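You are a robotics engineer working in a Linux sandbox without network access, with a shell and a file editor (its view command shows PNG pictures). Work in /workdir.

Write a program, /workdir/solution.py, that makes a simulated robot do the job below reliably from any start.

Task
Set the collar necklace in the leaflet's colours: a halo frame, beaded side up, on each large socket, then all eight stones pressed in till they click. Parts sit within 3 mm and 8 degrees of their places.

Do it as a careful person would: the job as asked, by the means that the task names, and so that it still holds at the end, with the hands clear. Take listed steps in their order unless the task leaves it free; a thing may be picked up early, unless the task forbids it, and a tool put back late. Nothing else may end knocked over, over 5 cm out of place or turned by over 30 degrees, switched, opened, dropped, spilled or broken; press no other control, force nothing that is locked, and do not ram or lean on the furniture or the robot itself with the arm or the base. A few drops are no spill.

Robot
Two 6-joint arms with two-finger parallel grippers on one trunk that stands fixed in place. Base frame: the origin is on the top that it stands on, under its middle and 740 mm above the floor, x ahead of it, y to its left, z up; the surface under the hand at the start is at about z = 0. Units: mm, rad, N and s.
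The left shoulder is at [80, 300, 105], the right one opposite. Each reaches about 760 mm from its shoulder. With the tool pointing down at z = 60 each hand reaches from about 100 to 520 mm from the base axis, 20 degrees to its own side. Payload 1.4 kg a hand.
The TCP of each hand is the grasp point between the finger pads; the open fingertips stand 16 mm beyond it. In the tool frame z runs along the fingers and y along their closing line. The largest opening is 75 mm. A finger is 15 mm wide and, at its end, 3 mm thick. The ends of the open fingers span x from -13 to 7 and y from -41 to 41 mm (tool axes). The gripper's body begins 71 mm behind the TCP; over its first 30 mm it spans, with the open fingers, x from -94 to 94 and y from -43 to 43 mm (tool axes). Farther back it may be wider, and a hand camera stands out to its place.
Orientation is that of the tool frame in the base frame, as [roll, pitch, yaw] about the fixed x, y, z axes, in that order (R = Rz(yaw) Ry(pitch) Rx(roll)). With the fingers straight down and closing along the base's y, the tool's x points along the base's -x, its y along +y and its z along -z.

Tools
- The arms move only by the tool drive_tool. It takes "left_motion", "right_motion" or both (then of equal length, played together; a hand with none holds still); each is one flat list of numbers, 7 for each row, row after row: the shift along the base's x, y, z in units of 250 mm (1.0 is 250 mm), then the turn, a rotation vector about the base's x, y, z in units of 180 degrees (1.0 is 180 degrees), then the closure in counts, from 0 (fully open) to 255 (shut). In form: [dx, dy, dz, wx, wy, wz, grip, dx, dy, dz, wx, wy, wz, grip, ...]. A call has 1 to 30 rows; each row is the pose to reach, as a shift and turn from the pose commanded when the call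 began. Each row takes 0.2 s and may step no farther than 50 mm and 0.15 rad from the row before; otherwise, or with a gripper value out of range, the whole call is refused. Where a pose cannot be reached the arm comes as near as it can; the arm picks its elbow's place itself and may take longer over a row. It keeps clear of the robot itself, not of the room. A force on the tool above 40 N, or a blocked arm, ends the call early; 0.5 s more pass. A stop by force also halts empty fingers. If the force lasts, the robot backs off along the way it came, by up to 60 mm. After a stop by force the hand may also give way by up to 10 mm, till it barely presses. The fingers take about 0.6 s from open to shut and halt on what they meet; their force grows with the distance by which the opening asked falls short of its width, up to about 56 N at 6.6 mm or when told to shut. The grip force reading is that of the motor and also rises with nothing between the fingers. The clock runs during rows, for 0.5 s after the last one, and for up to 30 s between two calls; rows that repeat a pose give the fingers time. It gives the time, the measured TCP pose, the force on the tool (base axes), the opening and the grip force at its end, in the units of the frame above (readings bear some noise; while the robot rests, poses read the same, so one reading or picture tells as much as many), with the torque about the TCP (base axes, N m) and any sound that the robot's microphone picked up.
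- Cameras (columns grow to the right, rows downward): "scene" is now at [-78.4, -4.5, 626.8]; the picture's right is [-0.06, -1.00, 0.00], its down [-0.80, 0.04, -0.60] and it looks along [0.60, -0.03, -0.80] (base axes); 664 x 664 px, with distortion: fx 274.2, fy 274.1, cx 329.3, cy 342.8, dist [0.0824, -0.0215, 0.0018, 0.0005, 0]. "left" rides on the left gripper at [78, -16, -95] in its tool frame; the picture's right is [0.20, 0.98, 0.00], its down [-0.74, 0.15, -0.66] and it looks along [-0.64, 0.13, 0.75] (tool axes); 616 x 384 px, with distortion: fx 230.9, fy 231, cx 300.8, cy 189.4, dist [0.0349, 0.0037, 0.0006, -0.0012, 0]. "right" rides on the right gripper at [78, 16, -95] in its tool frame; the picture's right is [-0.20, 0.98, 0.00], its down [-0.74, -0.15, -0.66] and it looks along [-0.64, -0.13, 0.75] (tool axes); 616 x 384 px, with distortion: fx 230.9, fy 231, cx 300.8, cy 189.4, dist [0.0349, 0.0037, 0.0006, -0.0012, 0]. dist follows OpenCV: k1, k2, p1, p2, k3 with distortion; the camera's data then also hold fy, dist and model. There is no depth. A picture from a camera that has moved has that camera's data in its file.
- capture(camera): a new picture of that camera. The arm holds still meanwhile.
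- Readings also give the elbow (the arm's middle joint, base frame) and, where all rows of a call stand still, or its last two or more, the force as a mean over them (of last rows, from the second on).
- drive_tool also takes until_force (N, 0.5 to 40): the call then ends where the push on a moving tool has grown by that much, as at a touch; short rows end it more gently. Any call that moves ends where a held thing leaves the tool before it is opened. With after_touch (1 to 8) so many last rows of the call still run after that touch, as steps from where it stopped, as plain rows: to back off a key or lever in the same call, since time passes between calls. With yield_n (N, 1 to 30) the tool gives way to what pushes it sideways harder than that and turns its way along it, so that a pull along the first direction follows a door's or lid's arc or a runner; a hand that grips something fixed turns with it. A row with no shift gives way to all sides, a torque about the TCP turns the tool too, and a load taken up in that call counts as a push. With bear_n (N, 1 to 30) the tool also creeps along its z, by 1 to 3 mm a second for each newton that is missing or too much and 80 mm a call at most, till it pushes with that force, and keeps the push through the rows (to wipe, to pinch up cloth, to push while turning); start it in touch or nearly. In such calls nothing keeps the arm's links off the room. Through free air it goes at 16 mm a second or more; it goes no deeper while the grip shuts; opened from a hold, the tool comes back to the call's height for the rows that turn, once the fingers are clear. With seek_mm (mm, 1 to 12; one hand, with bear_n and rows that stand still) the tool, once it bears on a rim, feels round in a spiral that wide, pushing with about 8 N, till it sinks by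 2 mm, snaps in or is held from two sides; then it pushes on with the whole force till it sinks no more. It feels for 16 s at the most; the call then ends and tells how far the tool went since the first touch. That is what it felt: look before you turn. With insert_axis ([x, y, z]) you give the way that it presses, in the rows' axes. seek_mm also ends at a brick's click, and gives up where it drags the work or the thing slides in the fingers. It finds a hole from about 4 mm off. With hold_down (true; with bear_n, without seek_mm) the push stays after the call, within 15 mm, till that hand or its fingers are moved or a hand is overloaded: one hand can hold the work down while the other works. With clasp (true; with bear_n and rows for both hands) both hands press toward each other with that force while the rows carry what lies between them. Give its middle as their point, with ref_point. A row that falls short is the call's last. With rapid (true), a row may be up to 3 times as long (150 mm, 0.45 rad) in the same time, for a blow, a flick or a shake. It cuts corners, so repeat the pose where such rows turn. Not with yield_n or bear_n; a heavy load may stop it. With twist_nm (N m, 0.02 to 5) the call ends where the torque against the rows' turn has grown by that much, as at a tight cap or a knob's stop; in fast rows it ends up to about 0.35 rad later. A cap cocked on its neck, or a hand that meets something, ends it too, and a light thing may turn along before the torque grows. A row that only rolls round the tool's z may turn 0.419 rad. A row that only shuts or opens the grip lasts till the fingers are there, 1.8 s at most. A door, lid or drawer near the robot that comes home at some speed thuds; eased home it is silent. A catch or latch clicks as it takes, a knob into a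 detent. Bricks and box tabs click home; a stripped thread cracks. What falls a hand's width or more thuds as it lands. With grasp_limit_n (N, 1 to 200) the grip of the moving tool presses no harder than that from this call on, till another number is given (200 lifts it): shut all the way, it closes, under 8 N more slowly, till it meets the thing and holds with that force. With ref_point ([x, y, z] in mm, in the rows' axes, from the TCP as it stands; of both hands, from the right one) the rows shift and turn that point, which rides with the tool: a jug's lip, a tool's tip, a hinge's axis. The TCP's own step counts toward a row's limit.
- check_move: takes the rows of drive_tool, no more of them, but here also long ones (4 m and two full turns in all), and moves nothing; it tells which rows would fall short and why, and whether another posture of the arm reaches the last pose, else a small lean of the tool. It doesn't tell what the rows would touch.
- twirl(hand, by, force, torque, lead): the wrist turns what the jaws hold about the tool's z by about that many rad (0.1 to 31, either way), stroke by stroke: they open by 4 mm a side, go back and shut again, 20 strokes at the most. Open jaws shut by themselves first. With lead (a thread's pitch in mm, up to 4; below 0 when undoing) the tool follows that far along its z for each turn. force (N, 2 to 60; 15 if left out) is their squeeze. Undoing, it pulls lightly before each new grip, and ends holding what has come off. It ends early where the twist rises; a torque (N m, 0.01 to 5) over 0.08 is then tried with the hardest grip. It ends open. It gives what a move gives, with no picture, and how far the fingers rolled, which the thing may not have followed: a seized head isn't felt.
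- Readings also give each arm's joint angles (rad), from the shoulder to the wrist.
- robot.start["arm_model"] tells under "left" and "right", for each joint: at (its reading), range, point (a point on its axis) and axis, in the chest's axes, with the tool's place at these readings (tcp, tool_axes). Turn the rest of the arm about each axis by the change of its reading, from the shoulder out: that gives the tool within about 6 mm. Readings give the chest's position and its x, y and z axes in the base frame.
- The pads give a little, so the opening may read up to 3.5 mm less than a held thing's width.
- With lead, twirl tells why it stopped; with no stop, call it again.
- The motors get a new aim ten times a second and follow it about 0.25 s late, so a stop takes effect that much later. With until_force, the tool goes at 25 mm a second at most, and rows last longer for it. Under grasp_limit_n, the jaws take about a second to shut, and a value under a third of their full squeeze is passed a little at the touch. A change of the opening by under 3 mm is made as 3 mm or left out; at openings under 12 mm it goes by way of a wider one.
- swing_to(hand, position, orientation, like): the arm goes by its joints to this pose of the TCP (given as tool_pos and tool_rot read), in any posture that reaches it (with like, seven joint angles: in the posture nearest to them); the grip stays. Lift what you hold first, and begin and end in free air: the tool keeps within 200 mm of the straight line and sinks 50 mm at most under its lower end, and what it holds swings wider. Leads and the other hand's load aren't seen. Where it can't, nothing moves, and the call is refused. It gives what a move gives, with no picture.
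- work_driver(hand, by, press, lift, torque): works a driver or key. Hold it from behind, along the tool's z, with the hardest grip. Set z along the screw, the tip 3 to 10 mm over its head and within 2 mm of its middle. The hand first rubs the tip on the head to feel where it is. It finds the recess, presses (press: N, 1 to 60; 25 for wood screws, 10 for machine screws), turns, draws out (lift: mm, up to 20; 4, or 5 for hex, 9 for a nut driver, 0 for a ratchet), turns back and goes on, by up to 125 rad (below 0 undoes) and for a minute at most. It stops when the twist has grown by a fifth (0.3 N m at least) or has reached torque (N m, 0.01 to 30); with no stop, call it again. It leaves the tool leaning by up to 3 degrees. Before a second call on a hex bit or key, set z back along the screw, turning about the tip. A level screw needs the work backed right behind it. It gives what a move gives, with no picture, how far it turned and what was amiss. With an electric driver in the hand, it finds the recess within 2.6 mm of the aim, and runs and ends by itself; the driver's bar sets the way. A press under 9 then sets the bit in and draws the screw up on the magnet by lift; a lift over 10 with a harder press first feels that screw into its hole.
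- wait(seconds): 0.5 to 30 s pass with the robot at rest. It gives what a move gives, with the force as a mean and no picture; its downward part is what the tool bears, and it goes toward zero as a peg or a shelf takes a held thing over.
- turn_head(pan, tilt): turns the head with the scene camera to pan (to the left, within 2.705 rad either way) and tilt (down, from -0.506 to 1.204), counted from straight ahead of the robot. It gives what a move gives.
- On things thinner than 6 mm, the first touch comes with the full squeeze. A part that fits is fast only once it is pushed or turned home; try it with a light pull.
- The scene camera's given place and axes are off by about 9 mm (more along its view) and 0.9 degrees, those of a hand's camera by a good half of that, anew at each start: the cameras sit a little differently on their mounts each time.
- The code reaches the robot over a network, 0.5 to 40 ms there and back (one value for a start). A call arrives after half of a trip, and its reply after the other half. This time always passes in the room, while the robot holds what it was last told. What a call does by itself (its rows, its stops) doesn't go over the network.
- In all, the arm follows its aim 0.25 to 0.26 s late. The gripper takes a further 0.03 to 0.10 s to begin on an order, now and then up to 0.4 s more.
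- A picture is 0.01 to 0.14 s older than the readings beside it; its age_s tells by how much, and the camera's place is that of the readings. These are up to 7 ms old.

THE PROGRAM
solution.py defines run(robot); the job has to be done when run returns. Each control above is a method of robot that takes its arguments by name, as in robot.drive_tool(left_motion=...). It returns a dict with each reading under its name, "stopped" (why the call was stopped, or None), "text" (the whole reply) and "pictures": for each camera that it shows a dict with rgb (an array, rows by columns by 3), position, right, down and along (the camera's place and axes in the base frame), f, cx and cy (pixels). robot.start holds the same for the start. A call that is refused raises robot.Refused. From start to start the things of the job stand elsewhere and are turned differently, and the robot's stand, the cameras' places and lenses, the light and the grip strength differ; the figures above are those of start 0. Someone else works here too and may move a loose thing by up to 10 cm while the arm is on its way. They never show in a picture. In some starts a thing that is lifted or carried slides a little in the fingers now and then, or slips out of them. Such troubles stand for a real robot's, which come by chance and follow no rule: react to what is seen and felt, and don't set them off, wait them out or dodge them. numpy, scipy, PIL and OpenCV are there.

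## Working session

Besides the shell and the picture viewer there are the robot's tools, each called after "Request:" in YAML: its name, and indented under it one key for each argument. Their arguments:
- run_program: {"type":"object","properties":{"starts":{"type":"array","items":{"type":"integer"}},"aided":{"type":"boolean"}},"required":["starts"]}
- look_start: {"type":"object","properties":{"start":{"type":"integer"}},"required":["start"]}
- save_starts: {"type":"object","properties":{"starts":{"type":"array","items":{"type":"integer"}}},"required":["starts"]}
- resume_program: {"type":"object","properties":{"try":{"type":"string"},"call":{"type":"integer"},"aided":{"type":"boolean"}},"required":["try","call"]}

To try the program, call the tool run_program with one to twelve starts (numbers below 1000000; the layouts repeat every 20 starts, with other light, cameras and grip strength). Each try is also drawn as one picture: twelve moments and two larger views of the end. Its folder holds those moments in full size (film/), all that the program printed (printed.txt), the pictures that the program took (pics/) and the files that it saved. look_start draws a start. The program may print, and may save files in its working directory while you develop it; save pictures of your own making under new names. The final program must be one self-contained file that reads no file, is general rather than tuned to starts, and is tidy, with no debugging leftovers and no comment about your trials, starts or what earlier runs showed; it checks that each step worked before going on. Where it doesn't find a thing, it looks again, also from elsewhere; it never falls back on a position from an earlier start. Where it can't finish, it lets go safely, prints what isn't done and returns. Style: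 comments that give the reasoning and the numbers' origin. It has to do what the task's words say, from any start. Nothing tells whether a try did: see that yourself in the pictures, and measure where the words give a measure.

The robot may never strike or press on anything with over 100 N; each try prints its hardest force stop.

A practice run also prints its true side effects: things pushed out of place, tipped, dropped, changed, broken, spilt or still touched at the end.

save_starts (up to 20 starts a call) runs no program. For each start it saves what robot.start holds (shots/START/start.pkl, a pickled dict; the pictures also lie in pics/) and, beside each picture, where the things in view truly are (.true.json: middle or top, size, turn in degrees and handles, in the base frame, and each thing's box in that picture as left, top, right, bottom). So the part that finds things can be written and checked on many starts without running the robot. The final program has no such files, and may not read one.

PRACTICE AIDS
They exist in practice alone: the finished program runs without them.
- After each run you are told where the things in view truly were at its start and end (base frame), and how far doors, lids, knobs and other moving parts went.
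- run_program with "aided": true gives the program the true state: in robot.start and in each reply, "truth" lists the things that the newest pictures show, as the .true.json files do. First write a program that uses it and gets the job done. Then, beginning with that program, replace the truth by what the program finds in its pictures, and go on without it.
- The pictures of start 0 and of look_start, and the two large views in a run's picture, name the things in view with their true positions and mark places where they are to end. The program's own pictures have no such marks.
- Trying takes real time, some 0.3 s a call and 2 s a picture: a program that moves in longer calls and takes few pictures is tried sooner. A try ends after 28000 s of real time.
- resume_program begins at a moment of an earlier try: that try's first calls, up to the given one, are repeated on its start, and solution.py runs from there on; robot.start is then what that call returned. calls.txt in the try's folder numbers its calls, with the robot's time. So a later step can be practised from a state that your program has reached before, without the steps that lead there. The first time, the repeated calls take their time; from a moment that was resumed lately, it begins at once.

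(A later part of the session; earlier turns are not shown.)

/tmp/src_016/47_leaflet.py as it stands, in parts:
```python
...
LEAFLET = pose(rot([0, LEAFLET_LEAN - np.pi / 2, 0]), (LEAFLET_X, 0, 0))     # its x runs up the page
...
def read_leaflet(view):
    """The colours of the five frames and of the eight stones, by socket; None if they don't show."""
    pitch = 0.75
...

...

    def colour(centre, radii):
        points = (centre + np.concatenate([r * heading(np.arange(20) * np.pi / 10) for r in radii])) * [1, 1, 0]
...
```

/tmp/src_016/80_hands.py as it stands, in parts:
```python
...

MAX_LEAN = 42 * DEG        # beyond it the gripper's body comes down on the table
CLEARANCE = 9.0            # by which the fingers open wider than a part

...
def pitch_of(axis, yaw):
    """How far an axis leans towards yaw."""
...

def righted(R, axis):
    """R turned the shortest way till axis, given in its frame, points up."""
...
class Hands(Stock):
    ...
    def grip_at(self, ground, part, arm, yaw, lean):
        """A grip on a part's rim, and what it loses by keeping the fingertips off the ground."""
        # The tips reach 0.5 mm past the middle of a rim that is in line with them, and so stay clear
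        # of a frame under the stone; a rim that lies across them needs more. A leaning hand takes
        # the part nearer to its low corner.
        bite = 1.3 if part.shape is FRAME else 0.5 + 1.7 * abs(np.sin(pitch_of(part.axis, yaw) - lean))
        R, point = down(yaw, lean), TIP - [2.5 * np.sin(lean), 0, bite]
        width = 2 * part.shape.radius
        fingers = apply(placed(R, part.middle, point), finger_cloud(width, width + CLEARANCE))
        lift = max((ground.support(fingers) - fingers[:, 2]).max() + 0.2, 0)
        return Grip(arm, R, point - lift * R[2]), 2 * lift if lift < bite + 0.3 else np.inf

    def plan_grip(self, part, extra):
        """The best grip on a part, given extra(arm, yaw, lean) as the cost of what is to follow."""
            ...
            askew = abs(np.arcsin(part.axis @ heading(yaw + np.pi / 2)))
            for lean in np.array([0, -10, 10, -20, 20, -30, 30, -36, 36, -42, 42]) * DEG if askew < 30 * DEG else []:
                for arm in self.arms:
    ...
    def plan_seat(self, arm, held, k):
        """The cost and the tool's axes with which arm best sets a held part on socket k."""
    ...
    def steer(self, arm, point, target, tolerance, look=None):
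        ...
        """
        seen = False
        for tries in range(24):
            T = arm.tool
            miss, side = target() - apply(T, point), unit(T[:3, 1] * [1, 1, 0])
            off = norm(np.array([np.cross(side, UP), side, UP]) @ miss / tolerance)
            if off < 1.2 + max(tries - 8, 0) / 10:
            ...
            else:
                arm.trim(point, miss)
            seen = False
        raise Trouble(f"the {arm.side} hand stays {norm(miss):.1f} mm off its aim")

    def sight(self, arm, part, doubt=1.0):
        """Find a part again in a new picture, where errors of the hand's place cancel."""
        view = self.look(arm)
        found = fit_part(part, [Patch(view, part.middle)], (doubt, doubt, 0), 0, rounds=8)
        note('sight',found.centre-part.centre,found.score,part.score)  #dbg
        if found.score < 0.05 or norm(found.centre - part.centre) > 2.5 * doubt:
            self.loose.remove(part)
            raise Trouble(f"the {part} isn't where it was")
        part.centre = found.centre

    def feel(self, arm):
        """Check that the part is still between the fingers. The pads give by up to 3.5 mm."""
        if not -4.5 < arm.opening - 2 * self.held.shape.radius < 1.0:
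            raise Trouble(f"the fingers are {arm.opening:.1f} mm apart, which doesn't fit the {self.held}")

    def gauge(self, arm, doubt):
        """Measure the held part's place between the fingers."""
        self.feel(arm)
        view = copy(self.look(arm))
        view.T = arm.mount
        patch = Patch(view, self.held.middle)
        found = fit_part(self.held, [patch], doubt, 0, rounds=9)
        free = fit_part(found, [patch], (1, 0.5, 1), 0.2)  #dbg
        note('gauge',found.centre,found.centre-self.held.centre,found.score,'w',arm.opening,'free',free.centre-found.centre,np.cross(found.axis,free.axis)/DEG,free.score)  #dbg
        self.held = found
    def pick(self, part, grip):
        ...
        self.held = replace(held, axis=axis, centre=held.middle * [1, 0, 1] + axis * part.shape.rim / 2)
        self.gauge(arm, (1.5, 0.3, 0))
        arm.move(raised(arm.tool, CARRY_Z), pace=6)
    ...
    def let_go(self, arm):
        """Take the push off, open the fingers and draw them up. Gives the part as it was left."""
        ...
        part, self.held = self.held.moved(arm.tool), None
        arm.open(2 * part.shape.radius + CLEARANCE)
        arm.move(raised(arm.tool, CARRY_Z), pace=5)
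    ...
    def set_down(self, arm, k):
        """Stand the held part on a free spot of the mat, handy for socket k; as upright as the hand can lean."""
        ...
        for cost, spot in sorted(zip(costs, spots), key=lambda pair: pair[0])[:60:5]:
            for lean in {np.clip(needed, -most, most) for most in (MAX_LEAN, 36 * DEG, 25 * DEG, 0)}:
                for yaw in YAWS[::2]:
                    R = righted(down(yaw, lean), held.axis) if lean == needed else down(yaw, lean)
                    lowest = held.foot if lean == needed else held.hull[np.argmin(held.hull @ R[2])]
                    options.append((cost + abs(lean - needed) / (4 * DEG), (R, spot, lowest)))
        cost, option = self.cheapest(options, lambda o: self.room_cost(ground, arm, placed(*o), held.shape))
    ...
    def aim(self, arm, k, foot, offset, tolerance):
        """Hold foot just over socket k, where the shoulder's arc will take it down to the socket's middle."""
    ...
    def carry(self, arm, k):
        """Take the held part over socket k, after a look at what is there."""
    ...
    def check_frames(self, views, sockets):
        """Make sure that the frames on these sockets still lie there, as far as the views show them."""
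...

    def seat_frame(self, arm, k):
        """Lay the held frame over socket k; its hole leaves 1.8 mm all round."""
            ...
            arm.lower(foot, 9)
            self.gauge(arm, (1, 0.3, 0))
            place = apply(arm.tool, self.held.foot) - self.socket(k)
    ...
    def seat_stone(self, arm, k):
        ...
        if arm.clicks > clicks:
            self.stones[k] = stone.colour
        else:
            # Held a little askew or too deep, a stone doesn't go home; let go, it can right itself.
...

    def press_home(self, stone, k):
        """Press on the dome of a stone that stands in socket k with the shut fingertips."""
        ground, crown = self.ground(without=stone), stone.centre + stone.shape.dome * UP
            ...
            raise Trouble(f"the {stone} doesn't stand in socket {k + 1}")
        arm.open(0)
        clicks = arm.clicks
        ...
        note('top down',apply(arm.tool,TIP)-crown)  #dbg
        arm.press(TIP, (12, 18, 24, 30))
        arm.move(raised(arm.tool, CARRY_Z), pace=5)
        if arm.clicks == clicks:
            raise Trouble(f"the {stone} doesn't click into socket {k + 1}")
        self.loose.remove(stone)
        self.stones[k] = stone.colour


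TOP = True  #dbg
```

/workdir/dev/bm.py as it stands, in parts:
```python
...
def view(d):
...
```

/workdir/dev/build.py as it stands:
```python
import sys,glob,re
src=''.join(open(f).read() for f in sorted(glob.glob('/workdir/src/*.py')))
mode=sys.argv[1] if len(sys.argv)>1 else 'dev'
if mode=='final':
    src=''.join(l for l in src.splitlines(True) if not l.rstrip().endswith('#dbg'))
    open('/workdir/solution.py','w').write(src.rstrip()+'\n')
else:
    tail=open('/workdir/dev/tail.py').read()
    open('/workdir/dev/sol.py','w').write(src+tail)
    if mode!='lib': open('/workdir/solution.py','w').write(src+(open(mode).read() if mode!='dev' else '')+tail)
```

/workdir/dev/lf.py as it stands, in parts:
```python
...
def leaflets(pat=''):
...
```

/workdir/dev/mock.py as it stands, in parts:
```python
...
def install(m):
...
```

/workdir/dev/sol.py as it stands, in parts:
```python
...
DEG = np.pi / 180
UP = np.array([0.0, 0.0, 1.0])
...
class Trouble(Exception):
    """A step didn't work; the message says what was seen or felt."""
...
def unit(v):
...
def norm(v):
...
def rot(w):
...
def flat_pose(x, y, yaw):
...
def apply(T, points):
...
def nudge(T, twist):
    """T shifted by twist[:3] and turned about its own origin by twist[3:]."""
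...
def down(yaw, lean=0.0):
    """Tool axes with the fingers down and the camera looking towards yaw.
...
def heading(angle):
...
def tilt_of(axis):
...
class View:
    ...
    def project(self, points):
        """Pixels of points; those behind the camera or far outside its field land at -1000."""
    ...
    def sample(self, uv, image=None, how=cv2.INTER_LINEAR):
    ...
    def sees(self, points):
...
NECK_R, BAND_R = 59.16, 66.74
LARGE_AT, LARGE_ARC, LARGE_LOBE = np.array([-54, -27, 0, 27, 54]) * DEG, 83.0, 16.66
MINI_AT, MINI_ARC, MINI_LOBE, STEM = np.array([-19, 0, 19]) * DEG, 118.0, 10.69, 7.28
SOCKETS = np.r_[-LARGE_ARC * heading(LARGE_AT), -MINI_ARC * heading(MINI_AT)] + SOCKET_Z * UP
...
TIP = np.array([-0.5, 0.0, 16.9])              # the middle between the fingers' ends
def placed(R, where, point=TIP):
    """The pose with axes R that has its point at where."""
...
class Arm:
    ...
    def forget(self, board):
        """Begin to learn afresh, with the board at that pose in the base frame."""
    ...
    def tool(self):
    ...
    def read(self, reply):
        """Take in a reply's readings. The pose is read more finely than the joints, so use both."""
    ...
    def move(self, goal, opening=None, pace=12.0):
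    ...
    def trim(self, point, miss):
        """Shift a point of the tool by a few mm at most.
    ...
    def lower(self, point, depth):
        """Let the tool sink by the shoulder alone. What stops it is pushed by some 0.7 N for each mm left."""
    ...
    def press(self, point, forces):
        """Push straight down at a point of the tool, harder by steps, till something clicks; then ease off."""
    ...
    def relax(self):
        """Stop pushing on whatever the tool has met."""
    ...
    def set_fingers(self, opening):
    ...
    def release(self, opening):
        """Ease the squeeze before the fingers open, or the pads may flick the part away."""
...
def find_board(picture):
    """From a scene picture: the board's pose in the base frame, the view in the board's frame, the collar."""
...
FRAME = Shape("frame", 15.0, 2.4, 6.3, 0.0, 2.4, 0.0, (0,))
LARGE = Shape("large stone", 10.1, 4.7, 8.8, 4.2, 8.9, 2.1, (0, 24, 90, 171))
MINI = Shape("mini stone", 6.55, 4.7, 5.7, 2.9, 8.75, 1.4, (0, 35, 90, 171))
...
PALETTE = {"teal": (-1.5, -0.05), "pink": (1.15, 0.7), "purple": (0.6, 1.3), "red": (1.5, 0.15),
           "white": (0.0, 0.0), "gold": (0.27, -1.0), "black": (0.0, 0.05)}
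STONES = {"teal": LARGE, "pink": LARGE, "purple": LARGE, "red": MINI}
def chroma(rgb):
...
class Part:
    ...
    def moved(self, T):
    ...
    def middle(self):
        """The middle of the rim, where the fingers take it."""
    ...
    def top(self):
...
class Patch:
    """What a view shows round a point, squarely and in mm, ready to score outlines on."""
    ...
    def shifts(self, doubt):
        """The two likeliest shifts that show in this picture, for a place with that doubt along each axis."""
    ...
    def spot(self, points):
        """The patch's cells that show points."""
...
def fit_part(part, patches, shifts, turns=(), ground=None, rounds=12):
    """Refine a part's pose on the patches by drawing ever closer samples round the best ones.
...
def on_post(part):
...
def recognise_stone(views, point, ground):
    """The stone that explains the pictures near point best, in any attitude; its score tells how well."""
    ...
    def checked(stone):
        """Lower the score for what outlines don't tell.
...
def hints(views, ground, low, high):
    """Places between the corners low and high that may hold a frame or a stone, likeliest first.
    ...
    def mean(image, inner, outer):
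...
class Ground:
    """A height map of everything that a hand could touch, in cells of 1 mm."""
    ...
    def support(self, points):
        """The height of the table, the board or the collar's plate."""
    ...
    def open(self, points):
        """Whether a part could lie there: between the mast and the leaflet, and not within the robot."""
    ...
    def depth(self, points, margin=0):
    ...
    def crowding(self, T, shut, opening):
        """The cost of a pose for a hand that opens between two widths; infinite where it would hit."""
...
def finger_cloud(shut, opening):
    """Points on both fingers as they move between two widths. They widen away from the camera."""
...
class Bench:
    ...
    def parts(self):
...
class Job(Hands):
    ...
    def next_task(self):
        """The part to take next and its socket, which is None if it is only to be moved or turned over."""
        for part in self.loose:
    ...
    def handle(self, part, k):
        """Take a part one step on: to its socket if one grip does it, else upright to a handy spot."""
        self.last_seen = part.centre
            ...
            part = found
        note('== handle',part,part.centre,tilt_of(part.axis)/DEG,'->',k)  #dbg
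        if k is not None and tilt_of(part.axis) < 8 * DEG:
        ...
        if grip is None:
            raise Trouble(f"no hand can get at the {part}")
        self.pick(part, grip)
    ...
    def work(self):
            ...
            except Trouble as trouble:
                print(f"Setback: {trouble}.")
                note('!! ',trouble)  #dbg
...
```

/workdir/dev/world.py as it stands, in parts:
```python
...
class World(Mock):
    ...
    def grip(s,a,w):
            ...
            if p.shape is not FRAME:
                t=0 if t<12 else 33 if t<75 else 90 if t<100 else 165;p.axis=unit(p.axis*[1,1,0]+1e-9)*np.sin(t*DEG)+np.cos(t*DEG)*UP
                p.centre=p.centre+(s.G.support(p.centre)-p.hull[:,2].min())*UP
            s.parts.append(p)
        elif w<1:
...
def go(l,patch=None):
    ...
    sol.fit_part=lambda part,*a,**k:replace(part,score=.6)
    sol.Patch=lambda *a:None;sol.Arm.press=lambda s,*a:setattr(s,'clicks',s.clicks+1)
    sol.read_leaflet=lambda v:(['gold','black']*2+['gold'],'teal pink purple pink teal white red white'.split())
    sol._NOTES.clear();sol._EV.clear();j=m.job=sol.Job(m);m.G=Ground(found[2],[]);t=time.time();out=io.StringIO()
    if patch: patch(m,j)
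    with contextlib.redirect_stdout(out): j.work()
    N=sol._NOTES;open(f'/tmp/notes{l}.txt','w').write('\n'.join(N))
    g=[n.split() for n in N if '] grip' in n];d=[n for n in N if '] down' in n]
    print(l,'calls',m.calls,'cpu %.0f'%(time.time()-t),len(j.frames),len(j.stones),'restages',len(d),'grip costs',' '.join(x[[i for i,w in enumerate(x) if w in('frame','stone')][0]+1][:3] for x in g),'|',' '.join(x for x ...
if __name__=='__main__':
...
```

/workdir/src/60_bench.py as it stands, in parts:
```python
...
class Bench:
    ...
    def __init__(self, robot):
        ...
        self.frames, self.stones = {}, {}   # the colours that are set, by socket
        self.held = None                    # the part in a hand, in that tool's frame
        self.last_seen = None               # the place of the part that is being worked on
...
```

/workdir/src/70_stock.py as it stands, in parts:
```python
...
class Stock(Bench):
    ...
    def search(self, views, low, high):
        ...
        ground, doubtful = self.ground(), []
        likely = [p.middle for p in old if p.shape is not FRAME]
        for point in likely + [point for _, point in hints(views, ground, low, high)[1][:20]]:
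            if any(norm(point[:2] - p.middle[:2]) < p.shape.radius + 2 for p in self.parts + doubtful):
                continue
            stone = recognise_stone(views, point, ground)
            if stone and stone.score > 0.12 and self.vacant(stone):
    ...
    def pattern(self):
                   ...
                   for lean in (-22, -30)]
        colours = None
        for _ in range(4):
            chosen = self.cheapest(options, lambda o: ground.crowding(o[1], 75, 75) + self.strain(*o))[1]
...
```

View /tmp/a.png

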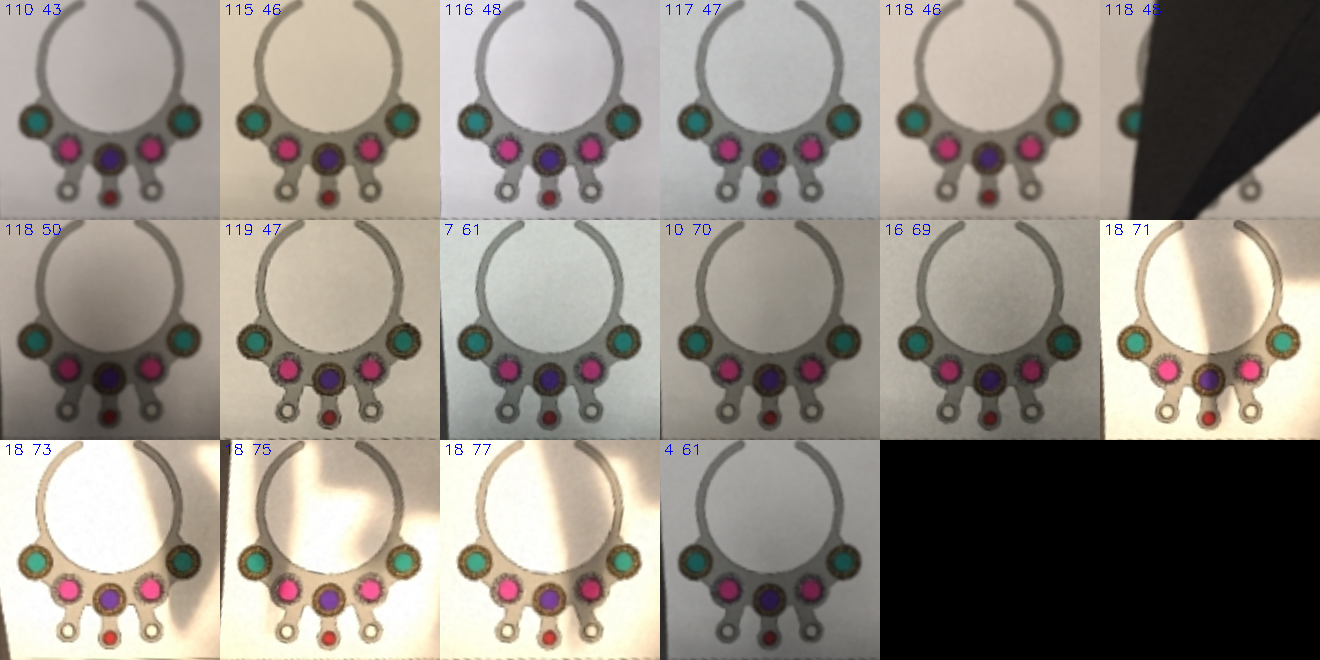

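```bash
cd /workdir; python3 - <<'E'
f='src/47_leaflet.py';s=open(f).read()
s=s.replace('"""The colours of the five frames and of the eight stones, by socket; None if they don\'t show."""','"""How badly each colour fits each of the five frames and the eight stones; None if they don\'t show."""')
i=s.index('    def colour(centre')
s=s[:i]+'''    def hue(points):
        points = apply(LEAFLET @ flat_pose(*place), points * [scale, scale, 0])
        if view.sees(points).mean() < 0.8:
            return np.full(2, np.nan)
        return chroma(np.median(view.sample(view.project(points)), 0))

    def circles(centre, radii):
        return centre + np.concatenate([r * heading(np.arange(20) * np.pi / 10) for r in radii])

    # The grey band beside each socket gives the light's colour there; the paper may be blown out.
    light = np.array([hue(-(NECK_R + 4) * heading(a + np.r_[-16:-9, 10:17] * DEG)) for a in np.r_[LARGE_AT, MINI_AT]])
    domes = [hue(circles(socket, (1, 2.5) if k >= 5 else (2, 5))) for k, socket in enumerate(SOCKETS)] - light
    rings = [hue(circles(socket, (12, 13, 14))) for socket in SOCKETS[:5]] - light[:5]
    # Blur gives a ring a tenth of its stone's colour. Apart from that, the printed gold lacks
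    # 15 to 35 % of blue and the black under 7 %. The printed stones are 30 % paler than the parts.
    lack = (0.1 * domes[:5] - rings)[:, 1]
    note('leaflet',place,fit,scale,domes.ravel(),lack)  #dbg
    if fit < 0.12 or np.isnan(domes).any() or np.isnan(rings).any():
        return None
    sizes = [[name for name in STONES if STONES[name] is LARGE]] * 5 + [["red", "white"]] * 3
    return ([{"gold": 2 * (0.11 - value), "black": 2 * (value - 0.11)} for value in lack]
            + [{name: norm(dome - 0.7 * np.array(PALETTE[name])) for name in names} for dome, names in zip(domes, sizes)])
'''
open(f,'w').write(s)
E
python3 dev/build.py lib; cd dev; python3 - <<'E'
from lf import *
for r,n,v in leaflets():
    m=read_leaflet(v)
    print(r[9:],n,m and ' '.join(min(x,key=x.get)[:2] for x in m),m and np.array([x['black']/2+.11 for x in m[:5]]),m and np.array([sorted(x.values())[1]-min(x.values()) for x in m[5:]]).min().round(2))
E
```

```text
110 43 go bl go bl go te pi pu pi te wh re wh [0.16 0.02 0.16 0.02 0.14] 0.35
110 45 None None None
110 47 go bl go bl go te pi pu pi te wh re wh [0.18 0.03 0.22 0.02 0.17] 0.33
115 46 go bl go bl go te pi pu pi te wh re wh [0.16 0.02 0.17 0.02 0.18] 0.35
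115 48 None None None
115 50 go bl go bl go te pi pu pi te wh re wh [0.22 0.02 0.27 0.03 0.2 ] 0.34
116 48 go bl go bl go te pi pu pi te wh re wh [0.15 0.02 0.15 0.01 0.13] 0.37
116 50 None None None
116 52 go bl go bl go te pi pu pi te wh re wh [0.18 0.02 0.22 0.02 0.16] 0.34
117 47 go bl go bl go te pi pu pi te wh re wh [0.15 0.02 0.16 0.02 0.15] 0.36
117 49 None None None
117 51 go bl go bl go te pi pu pi te wh re wh [0.2  0.04 0.21 0.03 0.16] 0.33
118 46 go bl go bl go te pi pu pi te wh re wh [0.15 0.01 0.14 0.02 0.13] 0.36
118 48 None None None
118 50 go bl go bl go te pi pu pi te wh re wh [0.17 0.03 0.2  0.02 0.17] 0.33
119 47 go bl go bl go te pi pu pi te wh re wh [0.16 0.03 0.24 0.03 0.2 ] 0.34
119 49 None None None
119 51 go bl go bl go te pi pu pi te wh re wh [0.23 0.02 0.3  0.02 0.22] 0.34
7 61 go bl go bl go te pi pu pi te wh re wh [0.19 0.03 0.23 0.03 0.17] 0.35
10 70 go bl go bl go te pi pu pi te wh re wh [0.18 0.03 0.23 0.03 0.19] 0.35
16 69 go bl go bl go te pi pu pi te wh re wh [0.19 0.03 0.24 0.05 0.19] 0.36
18 71 go bl go bl go te pi pu pi te wh re wh [0.25 0.05 0.3  0.09 0.28] 0.35
18 73 go bl go bl go te pi pu pi te wh re wh [0.26 0.04 0.34 0.05 0.26] 0.32
18 75 go bl go bl go te pi pu pi te wh re wh [0.32 0.02 0.32 0.05 0.28] 0.31
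18 77 go bl go bl go te pi pu pi te wh re wh [0.26 0.04 0.3  0.05 0.28] 0.35
4 61 go bl go bl go te pi pu pi te wh re wh [0.17 0.02 0.21 0.03 0.16] 0.35
```

```bash
cd /workdir; python3 - <<'E'
def sub(f,a,b,n=1):
    s=open(f).read();assert s.count(a)>=1,(f,a);assert n==0 or s.count(a)==n,(f,a,s.count(a));open(f,'w').write(s.replace(a,b))
f='src/47_leaflet.py'
sub(f,'0.11','0.1',0);sub(f,'15 to 35 % of blue and the black under 7 %','13 to 35 % of blue and the black under 9 %')
f='src/70_stock.py';s=open(f).read()
i=s.index('        colours = None\n')
s=s[:i]+'''        readings, colours = [], None
        for _ in range(4):
            chosen = self.cheapest(options, lambda o: ground.crowding(o[1], 75, 75) + self.strain(*o))[1]
            if chosen is None:
                break
            options = [(cost, o) for cost, o in options if norm(o[1][:3, 3] - chosen[1][:3, 3]) > 20]
            self.travel(*chosen, opening=75)
            self.tag = 'leaflet'  #dbg
            readings += filter(None, [read_leaflet(self.look(chosen[0]))])
            if not readings:
                continue
            misfits = [{name: sum(r[i][name] for r in readings) for name in names} for i, names in enumerate(readings[0])]
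            colours = [min(misfit, key=misfit.get) for misfit in misfits]
            # The parts show their colours better than the print, so each must find a place in the pattern.
            at_hand = [part.colour for part in self.parts if part.colour]
            costs = np.reshape([[misfit.get(name, 1e3) - min(misfit.values()) for misfit in misfits] for name in at_hand],
                               (len(at_hand), len(misfits)))
            rows, places = linear_sum_assignment(costs)
            for row, place in zip(rows, places):
                if costs[row, place] < 0.2 * len(readings):
                    colours[place] = at_hand[row]
            if costs[rows, places].sum() == 0:
                break
        if colours is None:
            raise Trouble("the leaflet can't be read")
        return colours[:5], colours[5:]
'''
open(f,'w').write(s)
sub(f,'''        likely = [p.middle for p in old if p.shape is not FRAME]
        for point in likely + [point for _, point in hints(views, ground, low, high)[1][:20]]:
            if any(norm(point[:2] - p.middle[:2]) < p.shape.radius + 2 for p in self.parts + doubtful):
                continue
''','''        likely = [p.middle for p in old if p.shape is not FRAME] + [self.socket(k) + 3 * UP for k in self.clicked]
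        for point in likely + [point for _, point in hints(views, ground, low, high)[1][:20]]:
            if any(norm(point[:2] - p.middle[:2]) < p.shape.radius + 2
                   for p in self.parts + doubtful if p.shape is not FRAME):
                continue
''')
sub('src/60_bench.py','''        self.held = None   ''','''        self.clicked = {}                   # whether it clicked, for each socket that a stone was left in
        self.held = None   ''')

# ---- hands
f='src/80_hands.py'
sub(f,'''MAX_LEAN = 42 * DEG        # beyond it the gripper's body comes down on the table
''','''# Leaning by -50 degrees the hand meets the table with its camera, by +37 with its fingers' roots.
LEANS = np.array([-48, -44, -38, -30, -20, -10, 0, 10, 20, 26, 31, 35]) * DEG
''')
sub(f,'''def righted(R, axis):''','''def wrapped(angle):
    return (angle + np.pi) % (2 * np.pi) - np.pi


def tilt_cost(tilt):
    """The cost of letting go of a stone at that tilt, by the turns that it will still need.

    From its centre of mass: under 12 degrees it stands up, under 65 it comes to rest on stud and
    rim, under 97 on its rim, and beyond that on its dome.
    """
    return np.interp(abs(wrapped(tilt)) / DEG, (0, 8, 14, 35, 55, 88, 97, 110), (0, 1, 4, 4, 5.5, 7, 10, 20))


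def righted(R, axis):''')
sub(f,'''        # The tips reach 0.5 mm past the middle of a rim that is in line with them, and so stay clear
        # of a frame under the stone; a rim that lies across them needs more. A leaning hand takes
        # the part nearer to its low corner.
        bite = 1.3 if part.shape is FRAME else 0.5 + 1.7 * abs(np.sin(pitch_of(part.axis, yaw) - lean))
        R, point = down(yaw, lean), TIP - [2.5 * np.sin(lean), 0, bite]
''','''        # The tips reach 1.4 mm past the middle of a rim that is in line with them, and so stay clear
        # of a frame under the stone; a rim that lies across them needs twice that. They are longer
        # on the camera's side, so the part is taken a little towards it.
        bite = 2.0 if part.shape is FRAME else 1.4 + 1.4 * abs(np.sin(pitch_of(part.axis, yaw) - lean))
        R, point = down(yaw, lean), TIP + [1.7, 0, -bite]
''')
sub(f,"2 * lift if lift < bite + 0.3 else np.inf","1.5 * lift if lift < bite else np.inf")
sub(f,"for lean in np.array([0, -10, 10, -20, 20, -30, 30, -36, 36, -42, 42]) * DEG if askew < 30 * DEG else []:","for lean in LEANS if askew < 30 * DEG else []:")
sub(f,'''        seen = False
        for tries in range(24):
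            T = arm.tool
            miss, side = target() - apply(T, point), unit(T[:3, 1] * [1, 1, 0])
''','''        seen, blocked, short = False, 0, 0.0
        for tries in range(24):
            T = arm.tool
            miss, side = target() + short * UP - apply(T, point), unit(T[:3, 1] * [1, 1, 0])
''')
sub(f,'''                arm.trim(point, miss)
            seen = False
''','''                arm.trim(point, miss)
            seen = False
            sunk = (apply(T, point) - apply(arm.tool, point))[2]
            blocked += miss[2] < -0.4 and sunk < -0.3 * miss[2] and arm.load > 13
            if blocked == 2:
                # The hand stands on something. A little short of the aim will do, more won't.
                arm.relax()
                blocked, short = 0, (apply(arm.tool, point) - target())[2] + 0.3
                note('blocked',short,arm.load)  #dbg
                if short > 2:
                    raise Trouble(f"the {arm.side} hand meets something {short:.1f} mm over its aim")
''')
sub(f,'''        view = self.look(arm)
        found = fit_part(part, [Patch(view, part.middle)], (doubt, doubt, 0), 0, rounds=8)
''','''        patch = Patch(self.look(arm), part.middle)
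        found = fit_part(part, [patch], patch.shifts(doubt * np.array([1, 1, 0.35])), rounds=8)
''')
sub(f,'''    def gauge(self, arm, doubt):
        """Measure the held part's place between the fingers."""''','''    def gauge(self, arm):
        """Measure the held part's place between the fingers, which centre it but may let it slide."""''')
sub(f,'''        found = fit_part(self.held, [patch], doubt, 0, rounds=9)
        free = fit_part(found, [patch], (1, 0.5, 1), 0.2)  #dbg
''','''        found = fit_part(self.held, [patch], patch.shifts((1.5, 0.3, 0.5)), rounds=9)
        free = fit_part(found, [patch], patch.shifts((1, 0.5, 0.5)), [(0, 0.2, 0)])  #dbg
''')
sub(f,'self.gauge(arm, (1.5, 0.3, 0))','self.gauge(arm)',0)
sub(f,'self.gauge(arm, (1, 0.3, 0))','self.gauge(arm)',0)
sub(f,"arm.open(2 * part.shape.radius + CLEARANCE)","arm.release(2 * part.shape.radius + CLEARANCE)")
sub(f,"arm.open(0)","arm.set_fingers(0)")
sub(f,'''            for lean in {np.clip(needed, -most, most) for most in (MAX_LEAN, 36 * DEG, 25 * DEG, 0)}:
''','''            for lean in {np.clip(needed, min(most, 0), max(most, 0)) for most in LEANS}:
''')
sub(f,"options.append((cost + abs(lean - needed) / (4 * DEG), (R, spot, lowest)))","options.append((cost + tilt_cost(lean - needed) + abs(lean) / (40 * DEG), (R, spot, lowest)))")
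s=open(f).read();i=s.index('    def seat_frame(')
s=s[:i]+'''    def find_socket(self, arm, k, rim, least):
        """Let the held part down on socket k, trying to and fro, till its foot is least under the socket's top.

        rim is the foot's height there when it has missed. One camera can't tell a part that has slid
        out of the fingers from one that has slid along them, but a stop above rim does.
        """
        ahead, clicks = unit(-arm.tool[:3, 0] * [1, 1, 0]), arm.clicks
        for offset in (0, 0, 1.2, -1.2, 0, 2.2, -2.2):
            foot = self.held.foot
            self.aim(arm, k, foot, offset * ahead, (0.5, 0.5, 1.0))
            arm.lower(foot, 8.5)
            self.gauge(arm)
            place = apply(arm.tool, self.held.foot) - self.socket(k)
            note('frame down' if self.held.shape is FRAME else 'stud down',k,offset,place)  #dbg
            if arm.clicks > clicks or place[2] < -least and norm(place[:2]) < 2.5:
                return
            sight = self.held.middle - arm.mount[:3, 3]
            self.held.centre -= sight / (arm.tool[:3, :3] @ sight)[2] * np.clip(place[2] - rim - 0.6, 0, 1.5)
            arm.move(placed(arm.tool[:3, :3], self.socket(k) + 4 * UP, self.held.foot), pace=4)
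        raise Trouble(f"the {self.held} doesn't find socket {k + 1}")

    def seat_frame(self, arm, k):
        """Lay the held frame over socket k. Its hole leaves 1.8 mm all round; the plate lies 3.7 mm lower."""
        self.carry(arm, k)
        self.find_socket(arm, k, 0.0, 1.9)
        self.frames[k] = self.let_go(arm).colour
        self.check_frames([self.look(arm)], [k])

    def seat_stone(self, arm, k):
        """Set the held stone's stud into the funnel of socket k and press till it clicks."""
        self.carry(arm, k)
        clicks = arm.clicks
        # A stud's round tip stops 0.7 mm under the socket's top on its rim, and 2.6 mm in its funnel.
        self.find_socket(arm, k, -0.7, 1.6)
        if arm.clicks == clicks:
            arm.press(self.held.foot, (12, 18, 22))
        colour, shape = self.held.colour, self.held.shape
        self.clicked[k] = arm.clicks > clicks
        if self.clicked[k]:
            self.stones[k] = colour
        self.let_go(arm)
        if not self.clicked[k]:
            # Held a little askew or too deep, a stone doesn't go home; let go, it can right itself.
            self.loose.append(Part(shape, colour, self.socket(k) + (shape.foot - 2.8) * UP, UP))
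            self.press_home(self.loose[-1], k)
'''+s[s.index('\n    def press_home('):s.index('\n\nTOP = True')]
open(f,'w').write(s)
sub(f,'''        self.stones[k] = stone.colour
''','''        self.stones[k], self.clicked[k] = stone.colour, True
''')
sub(f,'''        arm.press(TIP, (12, 18, 24, 30))
        arm.move(raised(arm.tool, CARRY_Z), pace=5)
        if arm.clicks == clicks:
            raise Trouble(f"the {stone} doesn't click into socket {k + 1}")
        self.loose.remove(stone)
        self.stones[k], self.clicked[k] = stone.colour, True
''','''        arm.press(TIP, (12, 18, 24, 30))
        self.clicked[k] = arm.clicks > clicks
        if not self.clicked[k]:
            raise Trouble(f"the {stone} doesn't click into socket {k + 1}")
        self.loose.remove(stone)
        self.stones[k] = stone.colour
        arm.move(raised(arm.tool, CARRY_Z), pace=5)
''')
E
cat > src/90_job.py <<'E'


# ------------------------------------------------------------------- the job

TRIES = 12            # grips on parts of one colour without filling a socket; an overturned stone takes four
SETBACKS = 40


class Job(Hands):
    """Deciding what to do next."""

    def __init__(self, robot):
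        super().__init__(robot)
        self.colours = None       # of the frames and of the stones, from the leaflet
        self.tries = Counter()    # by colour, since a socket was last filled with it
        self.presses = Counter()  # by socket, since a stone was last taken out of it
        self.unfound = 0          # how many parts the last search left missing
        self.checked = set()      # the sockets that have had their last look
        self.stuck = 0            # tries at setting down what the hand holds

    def wanted(self):
        """The sockets to fill, with their colours; for stones only once no frame is left to be laid."""
        frames = [(k, colour) for k, colour in enumerate(self.colours[0]) if k not in self.frames]
        stones = [(k, colour) for k, colour in enumerate(self.colours[1])
                  if k not in self.stones and (k >= 5 or k in self.frames)]
        frames, stones = ([(k, colour) for k, colour in places if self.tries[colour] < TRIES]
                          for places in (frames, stones))
        return frames or stones

    def socket_under(self, part):
        """The empty socket of its colour in which a loose part stands already, if there is one."""
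        done, colours = (self.frames, self.colours[0]) if part.shape is FRAME else (self.stones, self.colours[1])
        for k, colour in enumerate(colours):
            if k not in done and colour == part.colour and (part.shape is not LARGE or k in self.frames):
                off = part.centre - self.seated(k, part.shape, colour).centre
                height, tilt = (1.2, 6) if part.shape is FRAME else (3.0, 15)
                if norm(off[:2]) < 2.3 and abs(off[2]) < height and tilt_of(part.axis) < tilt * DEG:
                    return k
        return None

    def in_the_way(self, part):
        """Whether a part lies where another one, or the fingers round it, must go."""
        if self.socket_under(part) is not None:
            return False
        return any(norm((part.centre - self.socket(k))[:2]) < part.shape.radius + (12 if k in self.frames or k >= 5 else 22)
                   for k in range(8) if k not in self.stones)

    def next_task(self):
        """The part to take next and its socket, which is None if it is only to be moved or turned over."""
        for part in self.loose:
            if self.tries[part.colour] < TRIES and (part.colour is None or self.in_the_way(part)):
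                return part, None
        # Parts of one colour go to their sockets without crossing over; what has failed often waits.
        wanted = self.wanted()
        costs = np.reshape([[norm(p.centre - self.socket(k)) ** 2 + 1e7 * (p.colour != colour) for p in self.loose]
                            for k, colour in wanted], (len(wanted), len(self.loose)))
        tasks = [(self.loose[column], wanted[row][0]) for row, column in zip(*linear_sum_assignment(costs))
                 if costs[row, column] < 1e7]
        return min(tasks, key=lambda task: self.tries[task[0].colour] // 4, default=(None, None))

    def handle(self, part, k):
        """Take a part one step on: to its socket if one grip does it, else upright to a handy spot."""
        self.last_seen = part.centre
        if not on_post(part):
            found = self.inspect(part)
            self.loose.remove(part)
            if found is None:
                raise Trouble(f"the {part} isn't where it was")
            self.loose.append(found)
            if found.colour != part.colour:
                return
            part = found
        note('== handle',part,part.centre,tilt_of(part.axis)/DEG,'->',k)  #dbg
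        under = self.socket_under(part)
        if under is not None:
            if part.shape is FRAME or self.clicked.get(under):
                self.loose.remove(part)
                (self.frames if part.shape is FRAME else self.stones)[under] = part.colour
                return
            self.presses[under] = (self.presses[under] + 1) % 3
            if self.presses[under]:
                return self.press_home(part, under)
            k = None
        if k is not None and tilt_of(part.axis) < 8 * DEG:
            seats = {}

            def seating(arm, yaw, lean):
                if abs(lean) > (11 if part.shape is FRAME else 21) * DEG:
                    return np.inf
                if (arm, lean) not in seats:
                    axis = down(0, lean)[2]
                    held = replace(part, axis=axis, centre=TIP + [1.7, 0, -1.4] + axis * part.shape.rim / 2)
                    seats[arm, lean] = self.plan_seat(arm, held, k)[0]
                return seats[arm, lean]

            cost, grip = self.plan_grip(part, seating)
            if cost < 9:
                self.pick(part, grip)
                return (self.seat_frame if part.shape is FRAME else self.seat_stone)(grip.arm, k)

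        def righting(arm, yaw, lean):
            needed = wrapped(lean - pitch_of(part.axis, yaw))
            return min(tilt_cost(last - needed) + abs(last) / (25 * DEG)
                       for last in (0, np.clip(needed, LEANS[1], LEANS[-2]), np.clip(needed, LEANS[0], LEANS[-1])))

        grip = self.plan_grip(part, righting)[1]
        if grip is None:
            raise Trouble(f"no hand can get at the {part}")
        self.pick(part, grip)
        self.set_down(grip.arm, 2 if k is None else k)

    def unload(self):
        """Set down what a setback has left in the hand; failing that, let go of it just over the ground."""
        arm = self.out[0]
        self.last_seen = apply(arm.tool, self.held.centre)
        self.stuck += 1
        if self.holds(arm) and self.stuck < 3:
            self.set_down(arm, 2)
        else:
            if self.holds(arm) and self.stuck < 4:
                hull = self.held.moved(arm.tool).hull
                arm.move(nudge(arm.tool, np.r_[0, 0, min(self.ground().depth(hull) + 2, 0), 0, 0, 0]), pace=5)
            self.let_go(arm)
        self.stuck = 0

    def look_over(self):
        """Check the finished sockets. A stone that doesn't show there counts as missing again."""
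        sockets = sorted(set(self.stones) - self.checked)
        self.checked.update(sockets)
        self.tag = 'check'  #dbg
        views, ground = self.survey([self.socket(k) for k in sockets]), Ground(self.collar, [])
        for k in sockets:
            stone = self.seated(k, LARGE if k < 5 else MINI, self.stones[k])
            found = recognise_stone(views, stone.middle, ground)
            note('check',k,found and (str(found),found.centre-stone.centre,round(tilt_of(found.axis)/DEG),round(float(found.score),2)))  #dbg
            if not (found and found.colour == stone.colour and found.score > 0.1 and norm(found.centre - stone.centre) < 3):
                print(f"The {stone} doesn't show in socket {k + 1}.")
                self.last_seen = stone.centre
                del self.stones[k]

    def step(self):
        """Do the next thing; False once nothing is left that could be done."""
        if self.held:
            self.unload()
        if sum(self.missing.values()) > self.unfound:
            self.take_stock(self.last_seen)
        self.unfound = sum(self.missing.values())
        self.colours = self.colours or self.pattern()
        part, k = self.next_task()
        if part:
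            done = len(self.frames) + len(self.stones)
            self.tries[part.colour] += 1
            self.handle(part, k)
            if len(self.frames) + len(self.stones) > done:
                self.tries[part.colour] = 0
        elif self.wanted():
            # What is wanted isn't at hand: search again from other sides, and doubt what no socket wants.
            for colour in {colour for _, colour in self.wanted()}:
                self.tries[colour] += 4
            surplus = Counter(p.colour for p in self.parts) - Counter(sum(self.colours, []))
            self.loose, self.unfound = [p for p in self.loose if p.colour not in surplus], 0
            raise Trouble("a part is missing")
        elif set(self.stones) - self.checked:
            self.look_over()
        else:
            return False
        return True

    def retire(self):
        """Leave the hands empty and clear of the work."""
        if self.held:
            self.unload()
        for arm in list(self.out):
            self.park(arm)

    def persist(self, action, patience):
        """Repeat action while it gives True or fails, up to so many setbacks."""
        while patience:
            try:
                if not action():
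                    return
            except (Trouble, self.robot.Refused, np.linalg.LinAlgError) as trouble:
                print(f"Setback: {trouble}.")
                note('!! ',trouble)  #dbg
                self.setbacks, patience = self.setbacks + 1, patience - 1
                for arm in self.out:
                    arm.relax()

    def report(self):
        undone = [f"the frame on socket {k + 1}" for k in range(5) if k not in self.frames]
        undone += [f"the stone in socket {k + 1}" for k in range(8) if k not in self.stones]
        print(f"Not done: {', '.join(undone)}." if undone else "All five frames are laid and all eight stones have clicked.")


def run(robot):
    job = Job(robot)
    job.persist(job.step, SETBACKS)
    job.persist(job.retire, 5)
    job.report()
E
python3 - <<'E'
def sub(f,a,b,n=1):
    s=open(f).read();assert s.count(a)>=1,(f,a);assert n==0 or s.count(a)==n,(f,a,s.count(a));open(f,'w').write(s.replace(a,b))
f='/workdir/src/80_hands.py'
sub(f,'''    def feel(self, arm):
        """Check that the part is still between the fingers. The pads give by up to 3.5 mm."""
        if not -4.5 < arm.opening - 2 * self.held.shape.radius < 1.0:
            raise Trouble(f"the fingers are {arm.opening:.1f} mm apart, which doesn't fit the {self.held}")
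''','''    def holds(self, arm):
        """Whether the part is still between the fingers. The pads give by up to 3.5 mm."""
        return -4.5 < arm.opening - 2 * self.held.shape.radius < 1.0
''')
sub(f,'''        self.feel(arm)
''','''        if not self.holds(arm):
            raise Trouble(f"the fingers are {arm.opening:.1f} mm apart, which doesn't fit the {self.held}")
''')
f='/workdir/dev/world.py'
sub(f,"sol.Patch=lambda *a:None;","sol.Patch=type('P',(),dict(__init__=lambda s,*a:None,shifts=lambda s,d:None));")
sub(f,"sol.read_leaflet=lambda v:(['gold','black']*2+['gold'],'teal pink purple pink teal white red white'.split())","sol.read_leaflet=lambda v:[{c:0.} for c in 'gold black gold black gold teal pink purple pink teal white red white'.split()]")
sub(f,"with contextlib.redirect_stdout(out): j.work()","with contextlib.redirect_stdout(out): j.persist(j.step,SETBACKS);j.persist(j.retire,5);j.report()")
sub(f,"t=0 if t<12 else 33 if t<75 else 90 if t<100 else 165;","t=p.shape.rests[0 if t<12 else 1 if t<68 else 2 if t<98 else 3];")
sub(f,"p.centre=p.centre+(s.G.support(p.centre)-p.hull[:,2].min())*UP","p.centre=p.centre+(s.G.support(p.centre)-p.hull[:,2].min())*UP\n                if t>120: p.axis=rot(np.random.uniform(0,6.3)*UP)@p.axis")
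sub(f,"if not x.startswith('{')","if not x.startswith('All')")
E
python3 dev/build.py lib; cd dev; (OMP_NUM_THREADS=1 python3 world.py 16 17 15 > /tmp/w1.txt 2>&1 &) ; OMP_NUM_THREADS=1 python3 world.py 18 10 19; sleep 20; cat /tmp/w1.txt
```

```text
18 calls 578 cpu 75 5 6 restages 3 grip costs 1.3 0.1 0.4 0.6 0.6 0.5 0.3 inf inf inf inf 1.1 0.6 1.9 0.5 1.2 2.5 1.5 inf inf inf inf inf inf inf inf | Setback: no hand can get at the pink large stone. Setback: no hand can get at the pink large stone. Setback: no hand can get at the pink large stone. Setback: no hand can get at the pink large stone. Setback: no hand can get at the pink large stone. Setback: no hand can get at the pink large stone. Setback: no hand can get at the pink large stone. Setback: no hand can get at the pink large stone. Setback: no hand can get at the pink large stone. Setback: no hand can get at the pink large stone. 
10 calls 538 cpu 63 5 8 restages 2 grip costs 2.9 0.6 0.7 1.2 0.3 0.5 0.6 0.2 0.6 0.4 0.7 3.9 0.6 0.9 0.2 | 
19 calls 545 cpu 71 5 8 restages 2 grip costs 1.0 0.4 0.4 0.7 0.6 0.9 0.8 2.6 0.2 0.1 0.0 0.4 1.0 1.5 0.7 | 
16 calls 658 cpu 111 5 6 restages 5 grip costs 14. 11. 1.0 0.9 0.5 0.5 0.5 inf inf inf inf inf inf inf inf 1.6 0.7 0.8 1.2 6.2 0.8 6.9 1.9 0.3 inf inf inf inf inf inf inf inf inf inf inf inf inf inf inf inf | Setback: no hand can get at the teal large stone. Setback: no hand can get at the teal large stone. Setback: no hand can get at the teal large stone. Setback: no hand can get at the teal large stone. Setback: no hand can get at the teal large stone. Setback: no hand can get at the teal large stone. Setback: no hand can get at the teal large stone. Setback: no hand can get at the teal large stone. Setback: no hand can get at the teal large stone. Setback: no hand can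 get at the teal large stone. 
17 calls 649 cpu 87 5 7 restages 4 grip costs 0.4 0.4 1.4 0.6 0.8 1.2 0.8 1.1 0.7 1.2 0.6 0.9 0.3 0.6 0.4 inf inf inf inf 1.1 inf inf inf inf inf inf inf inf | Setback: no hand can get at the red mini stone. Setback: no hand can get at the red mini stone. Setback: no hand can get at the red mini stone. Setback: no hand can get at the red mini stone. Setback: no hand can get at the red mini stone. Setback: no hand can get at the red mini stone. Setback: no hand can get at the red mini stone. Setback: no hand can get at the red mini stone. Setback: no hand can get at the red mini stone. Setback: no hand can get at the red mini stone. Setback: no hand can
```

```bash
cd /workdir/dev; for l in 16 17 18; do grep -B1 -m2 "inf None" /tmp/notes$l.txt | head -4; done; cat > why.py <<'E'
# why.py layout name-part x y : why grips are refused
import sys;sys.path.insert(0,'/workdir/dev')
from world import *
l=int(sys.argv[1]);m=World(l);install(m);found=sol.find_board(m.start['pictures']['scene']);j=sol.Job(m);j.board,_,j.collar=found
for a in j.arms: a.forget(j.board)
j.loose=list(m.parts);p=min(m.parts,key=lambda p:norm(p.centre[:2]-[float(x) for x in sys.argv[2:4]]))
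print(p,p.centre,tilt_of(p.axis)/DEG,np.arctan2(p.axis[1],p.axis[0])/DEG,'base',apply(j.board,p.centre),'feet',[a.foot for a in j.arms],[round(norm((a.foot-p.centre)[:2])) for a in j.arms])
print('near',[(str(q),(q.centre-p.centre).round()) for q in m.parts if 0<norm(q.centre-p.centre)<60])
g=j.ground(without=p);a=min(j.arms,key=lambda a:norm(a.foot-p.centre))
print('yaw ',' '.join(f'{x/DEG:4.0f}' for x in LEANS))
for yaw in YAWS:
    row=[]
    for lean in LEANS:
        G,c=j.grip_at(g,p,a,yaw,lean);T=placed(G.R,p.middle,G.point);w=2*p.shape.radius
        cr=g.crowding(T,w,w+CLEARANCE);st=j.strain(a,T)+j.strain(a,raised(T,CARRY_Z))/10
        row.append(f'{c+cr+st:4.1f}' if np.isfinite(c+cr+st) else ('L' if np.isinf(c) else '.')+('B' if g.depth(apply(T,BODY),6)>-3 else '.')+('F' if g.depth(apply(T,finger_cloud(w,w+CLEARANCE)))>1.2 else '.')+('S' if np.isinf(st) else '.'))
    print(f'{yaw/DEG:4.0f}',' '.join(row),'askew %.0f'%(abs(np.arcsin(p.axis@heading(yaw+np.pi/2)))/DEG))
E
```

```text
[0] == handle teal large stone [-156.   -92.     9.3] 0.00 -> 0
[0] grip teal large stone inf None
[0] grip teal large stone inf None
[0] == handle red mini stone [-153.99 -103.74    7.29] 35.00 -> 6
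[0] grip red mini stone inf None
--
[0] == handle red mini stone [-153.99 -103.74    7.29] 35.00 -> 6
[0] == handle pink large stone [-150.74  210.77   10.45] 51.00 -> 1
[0] grip pink large stone inf None
--
[0] == handle pink large stone [-150.74  210.77   10.45] 51.00 -> 1
```

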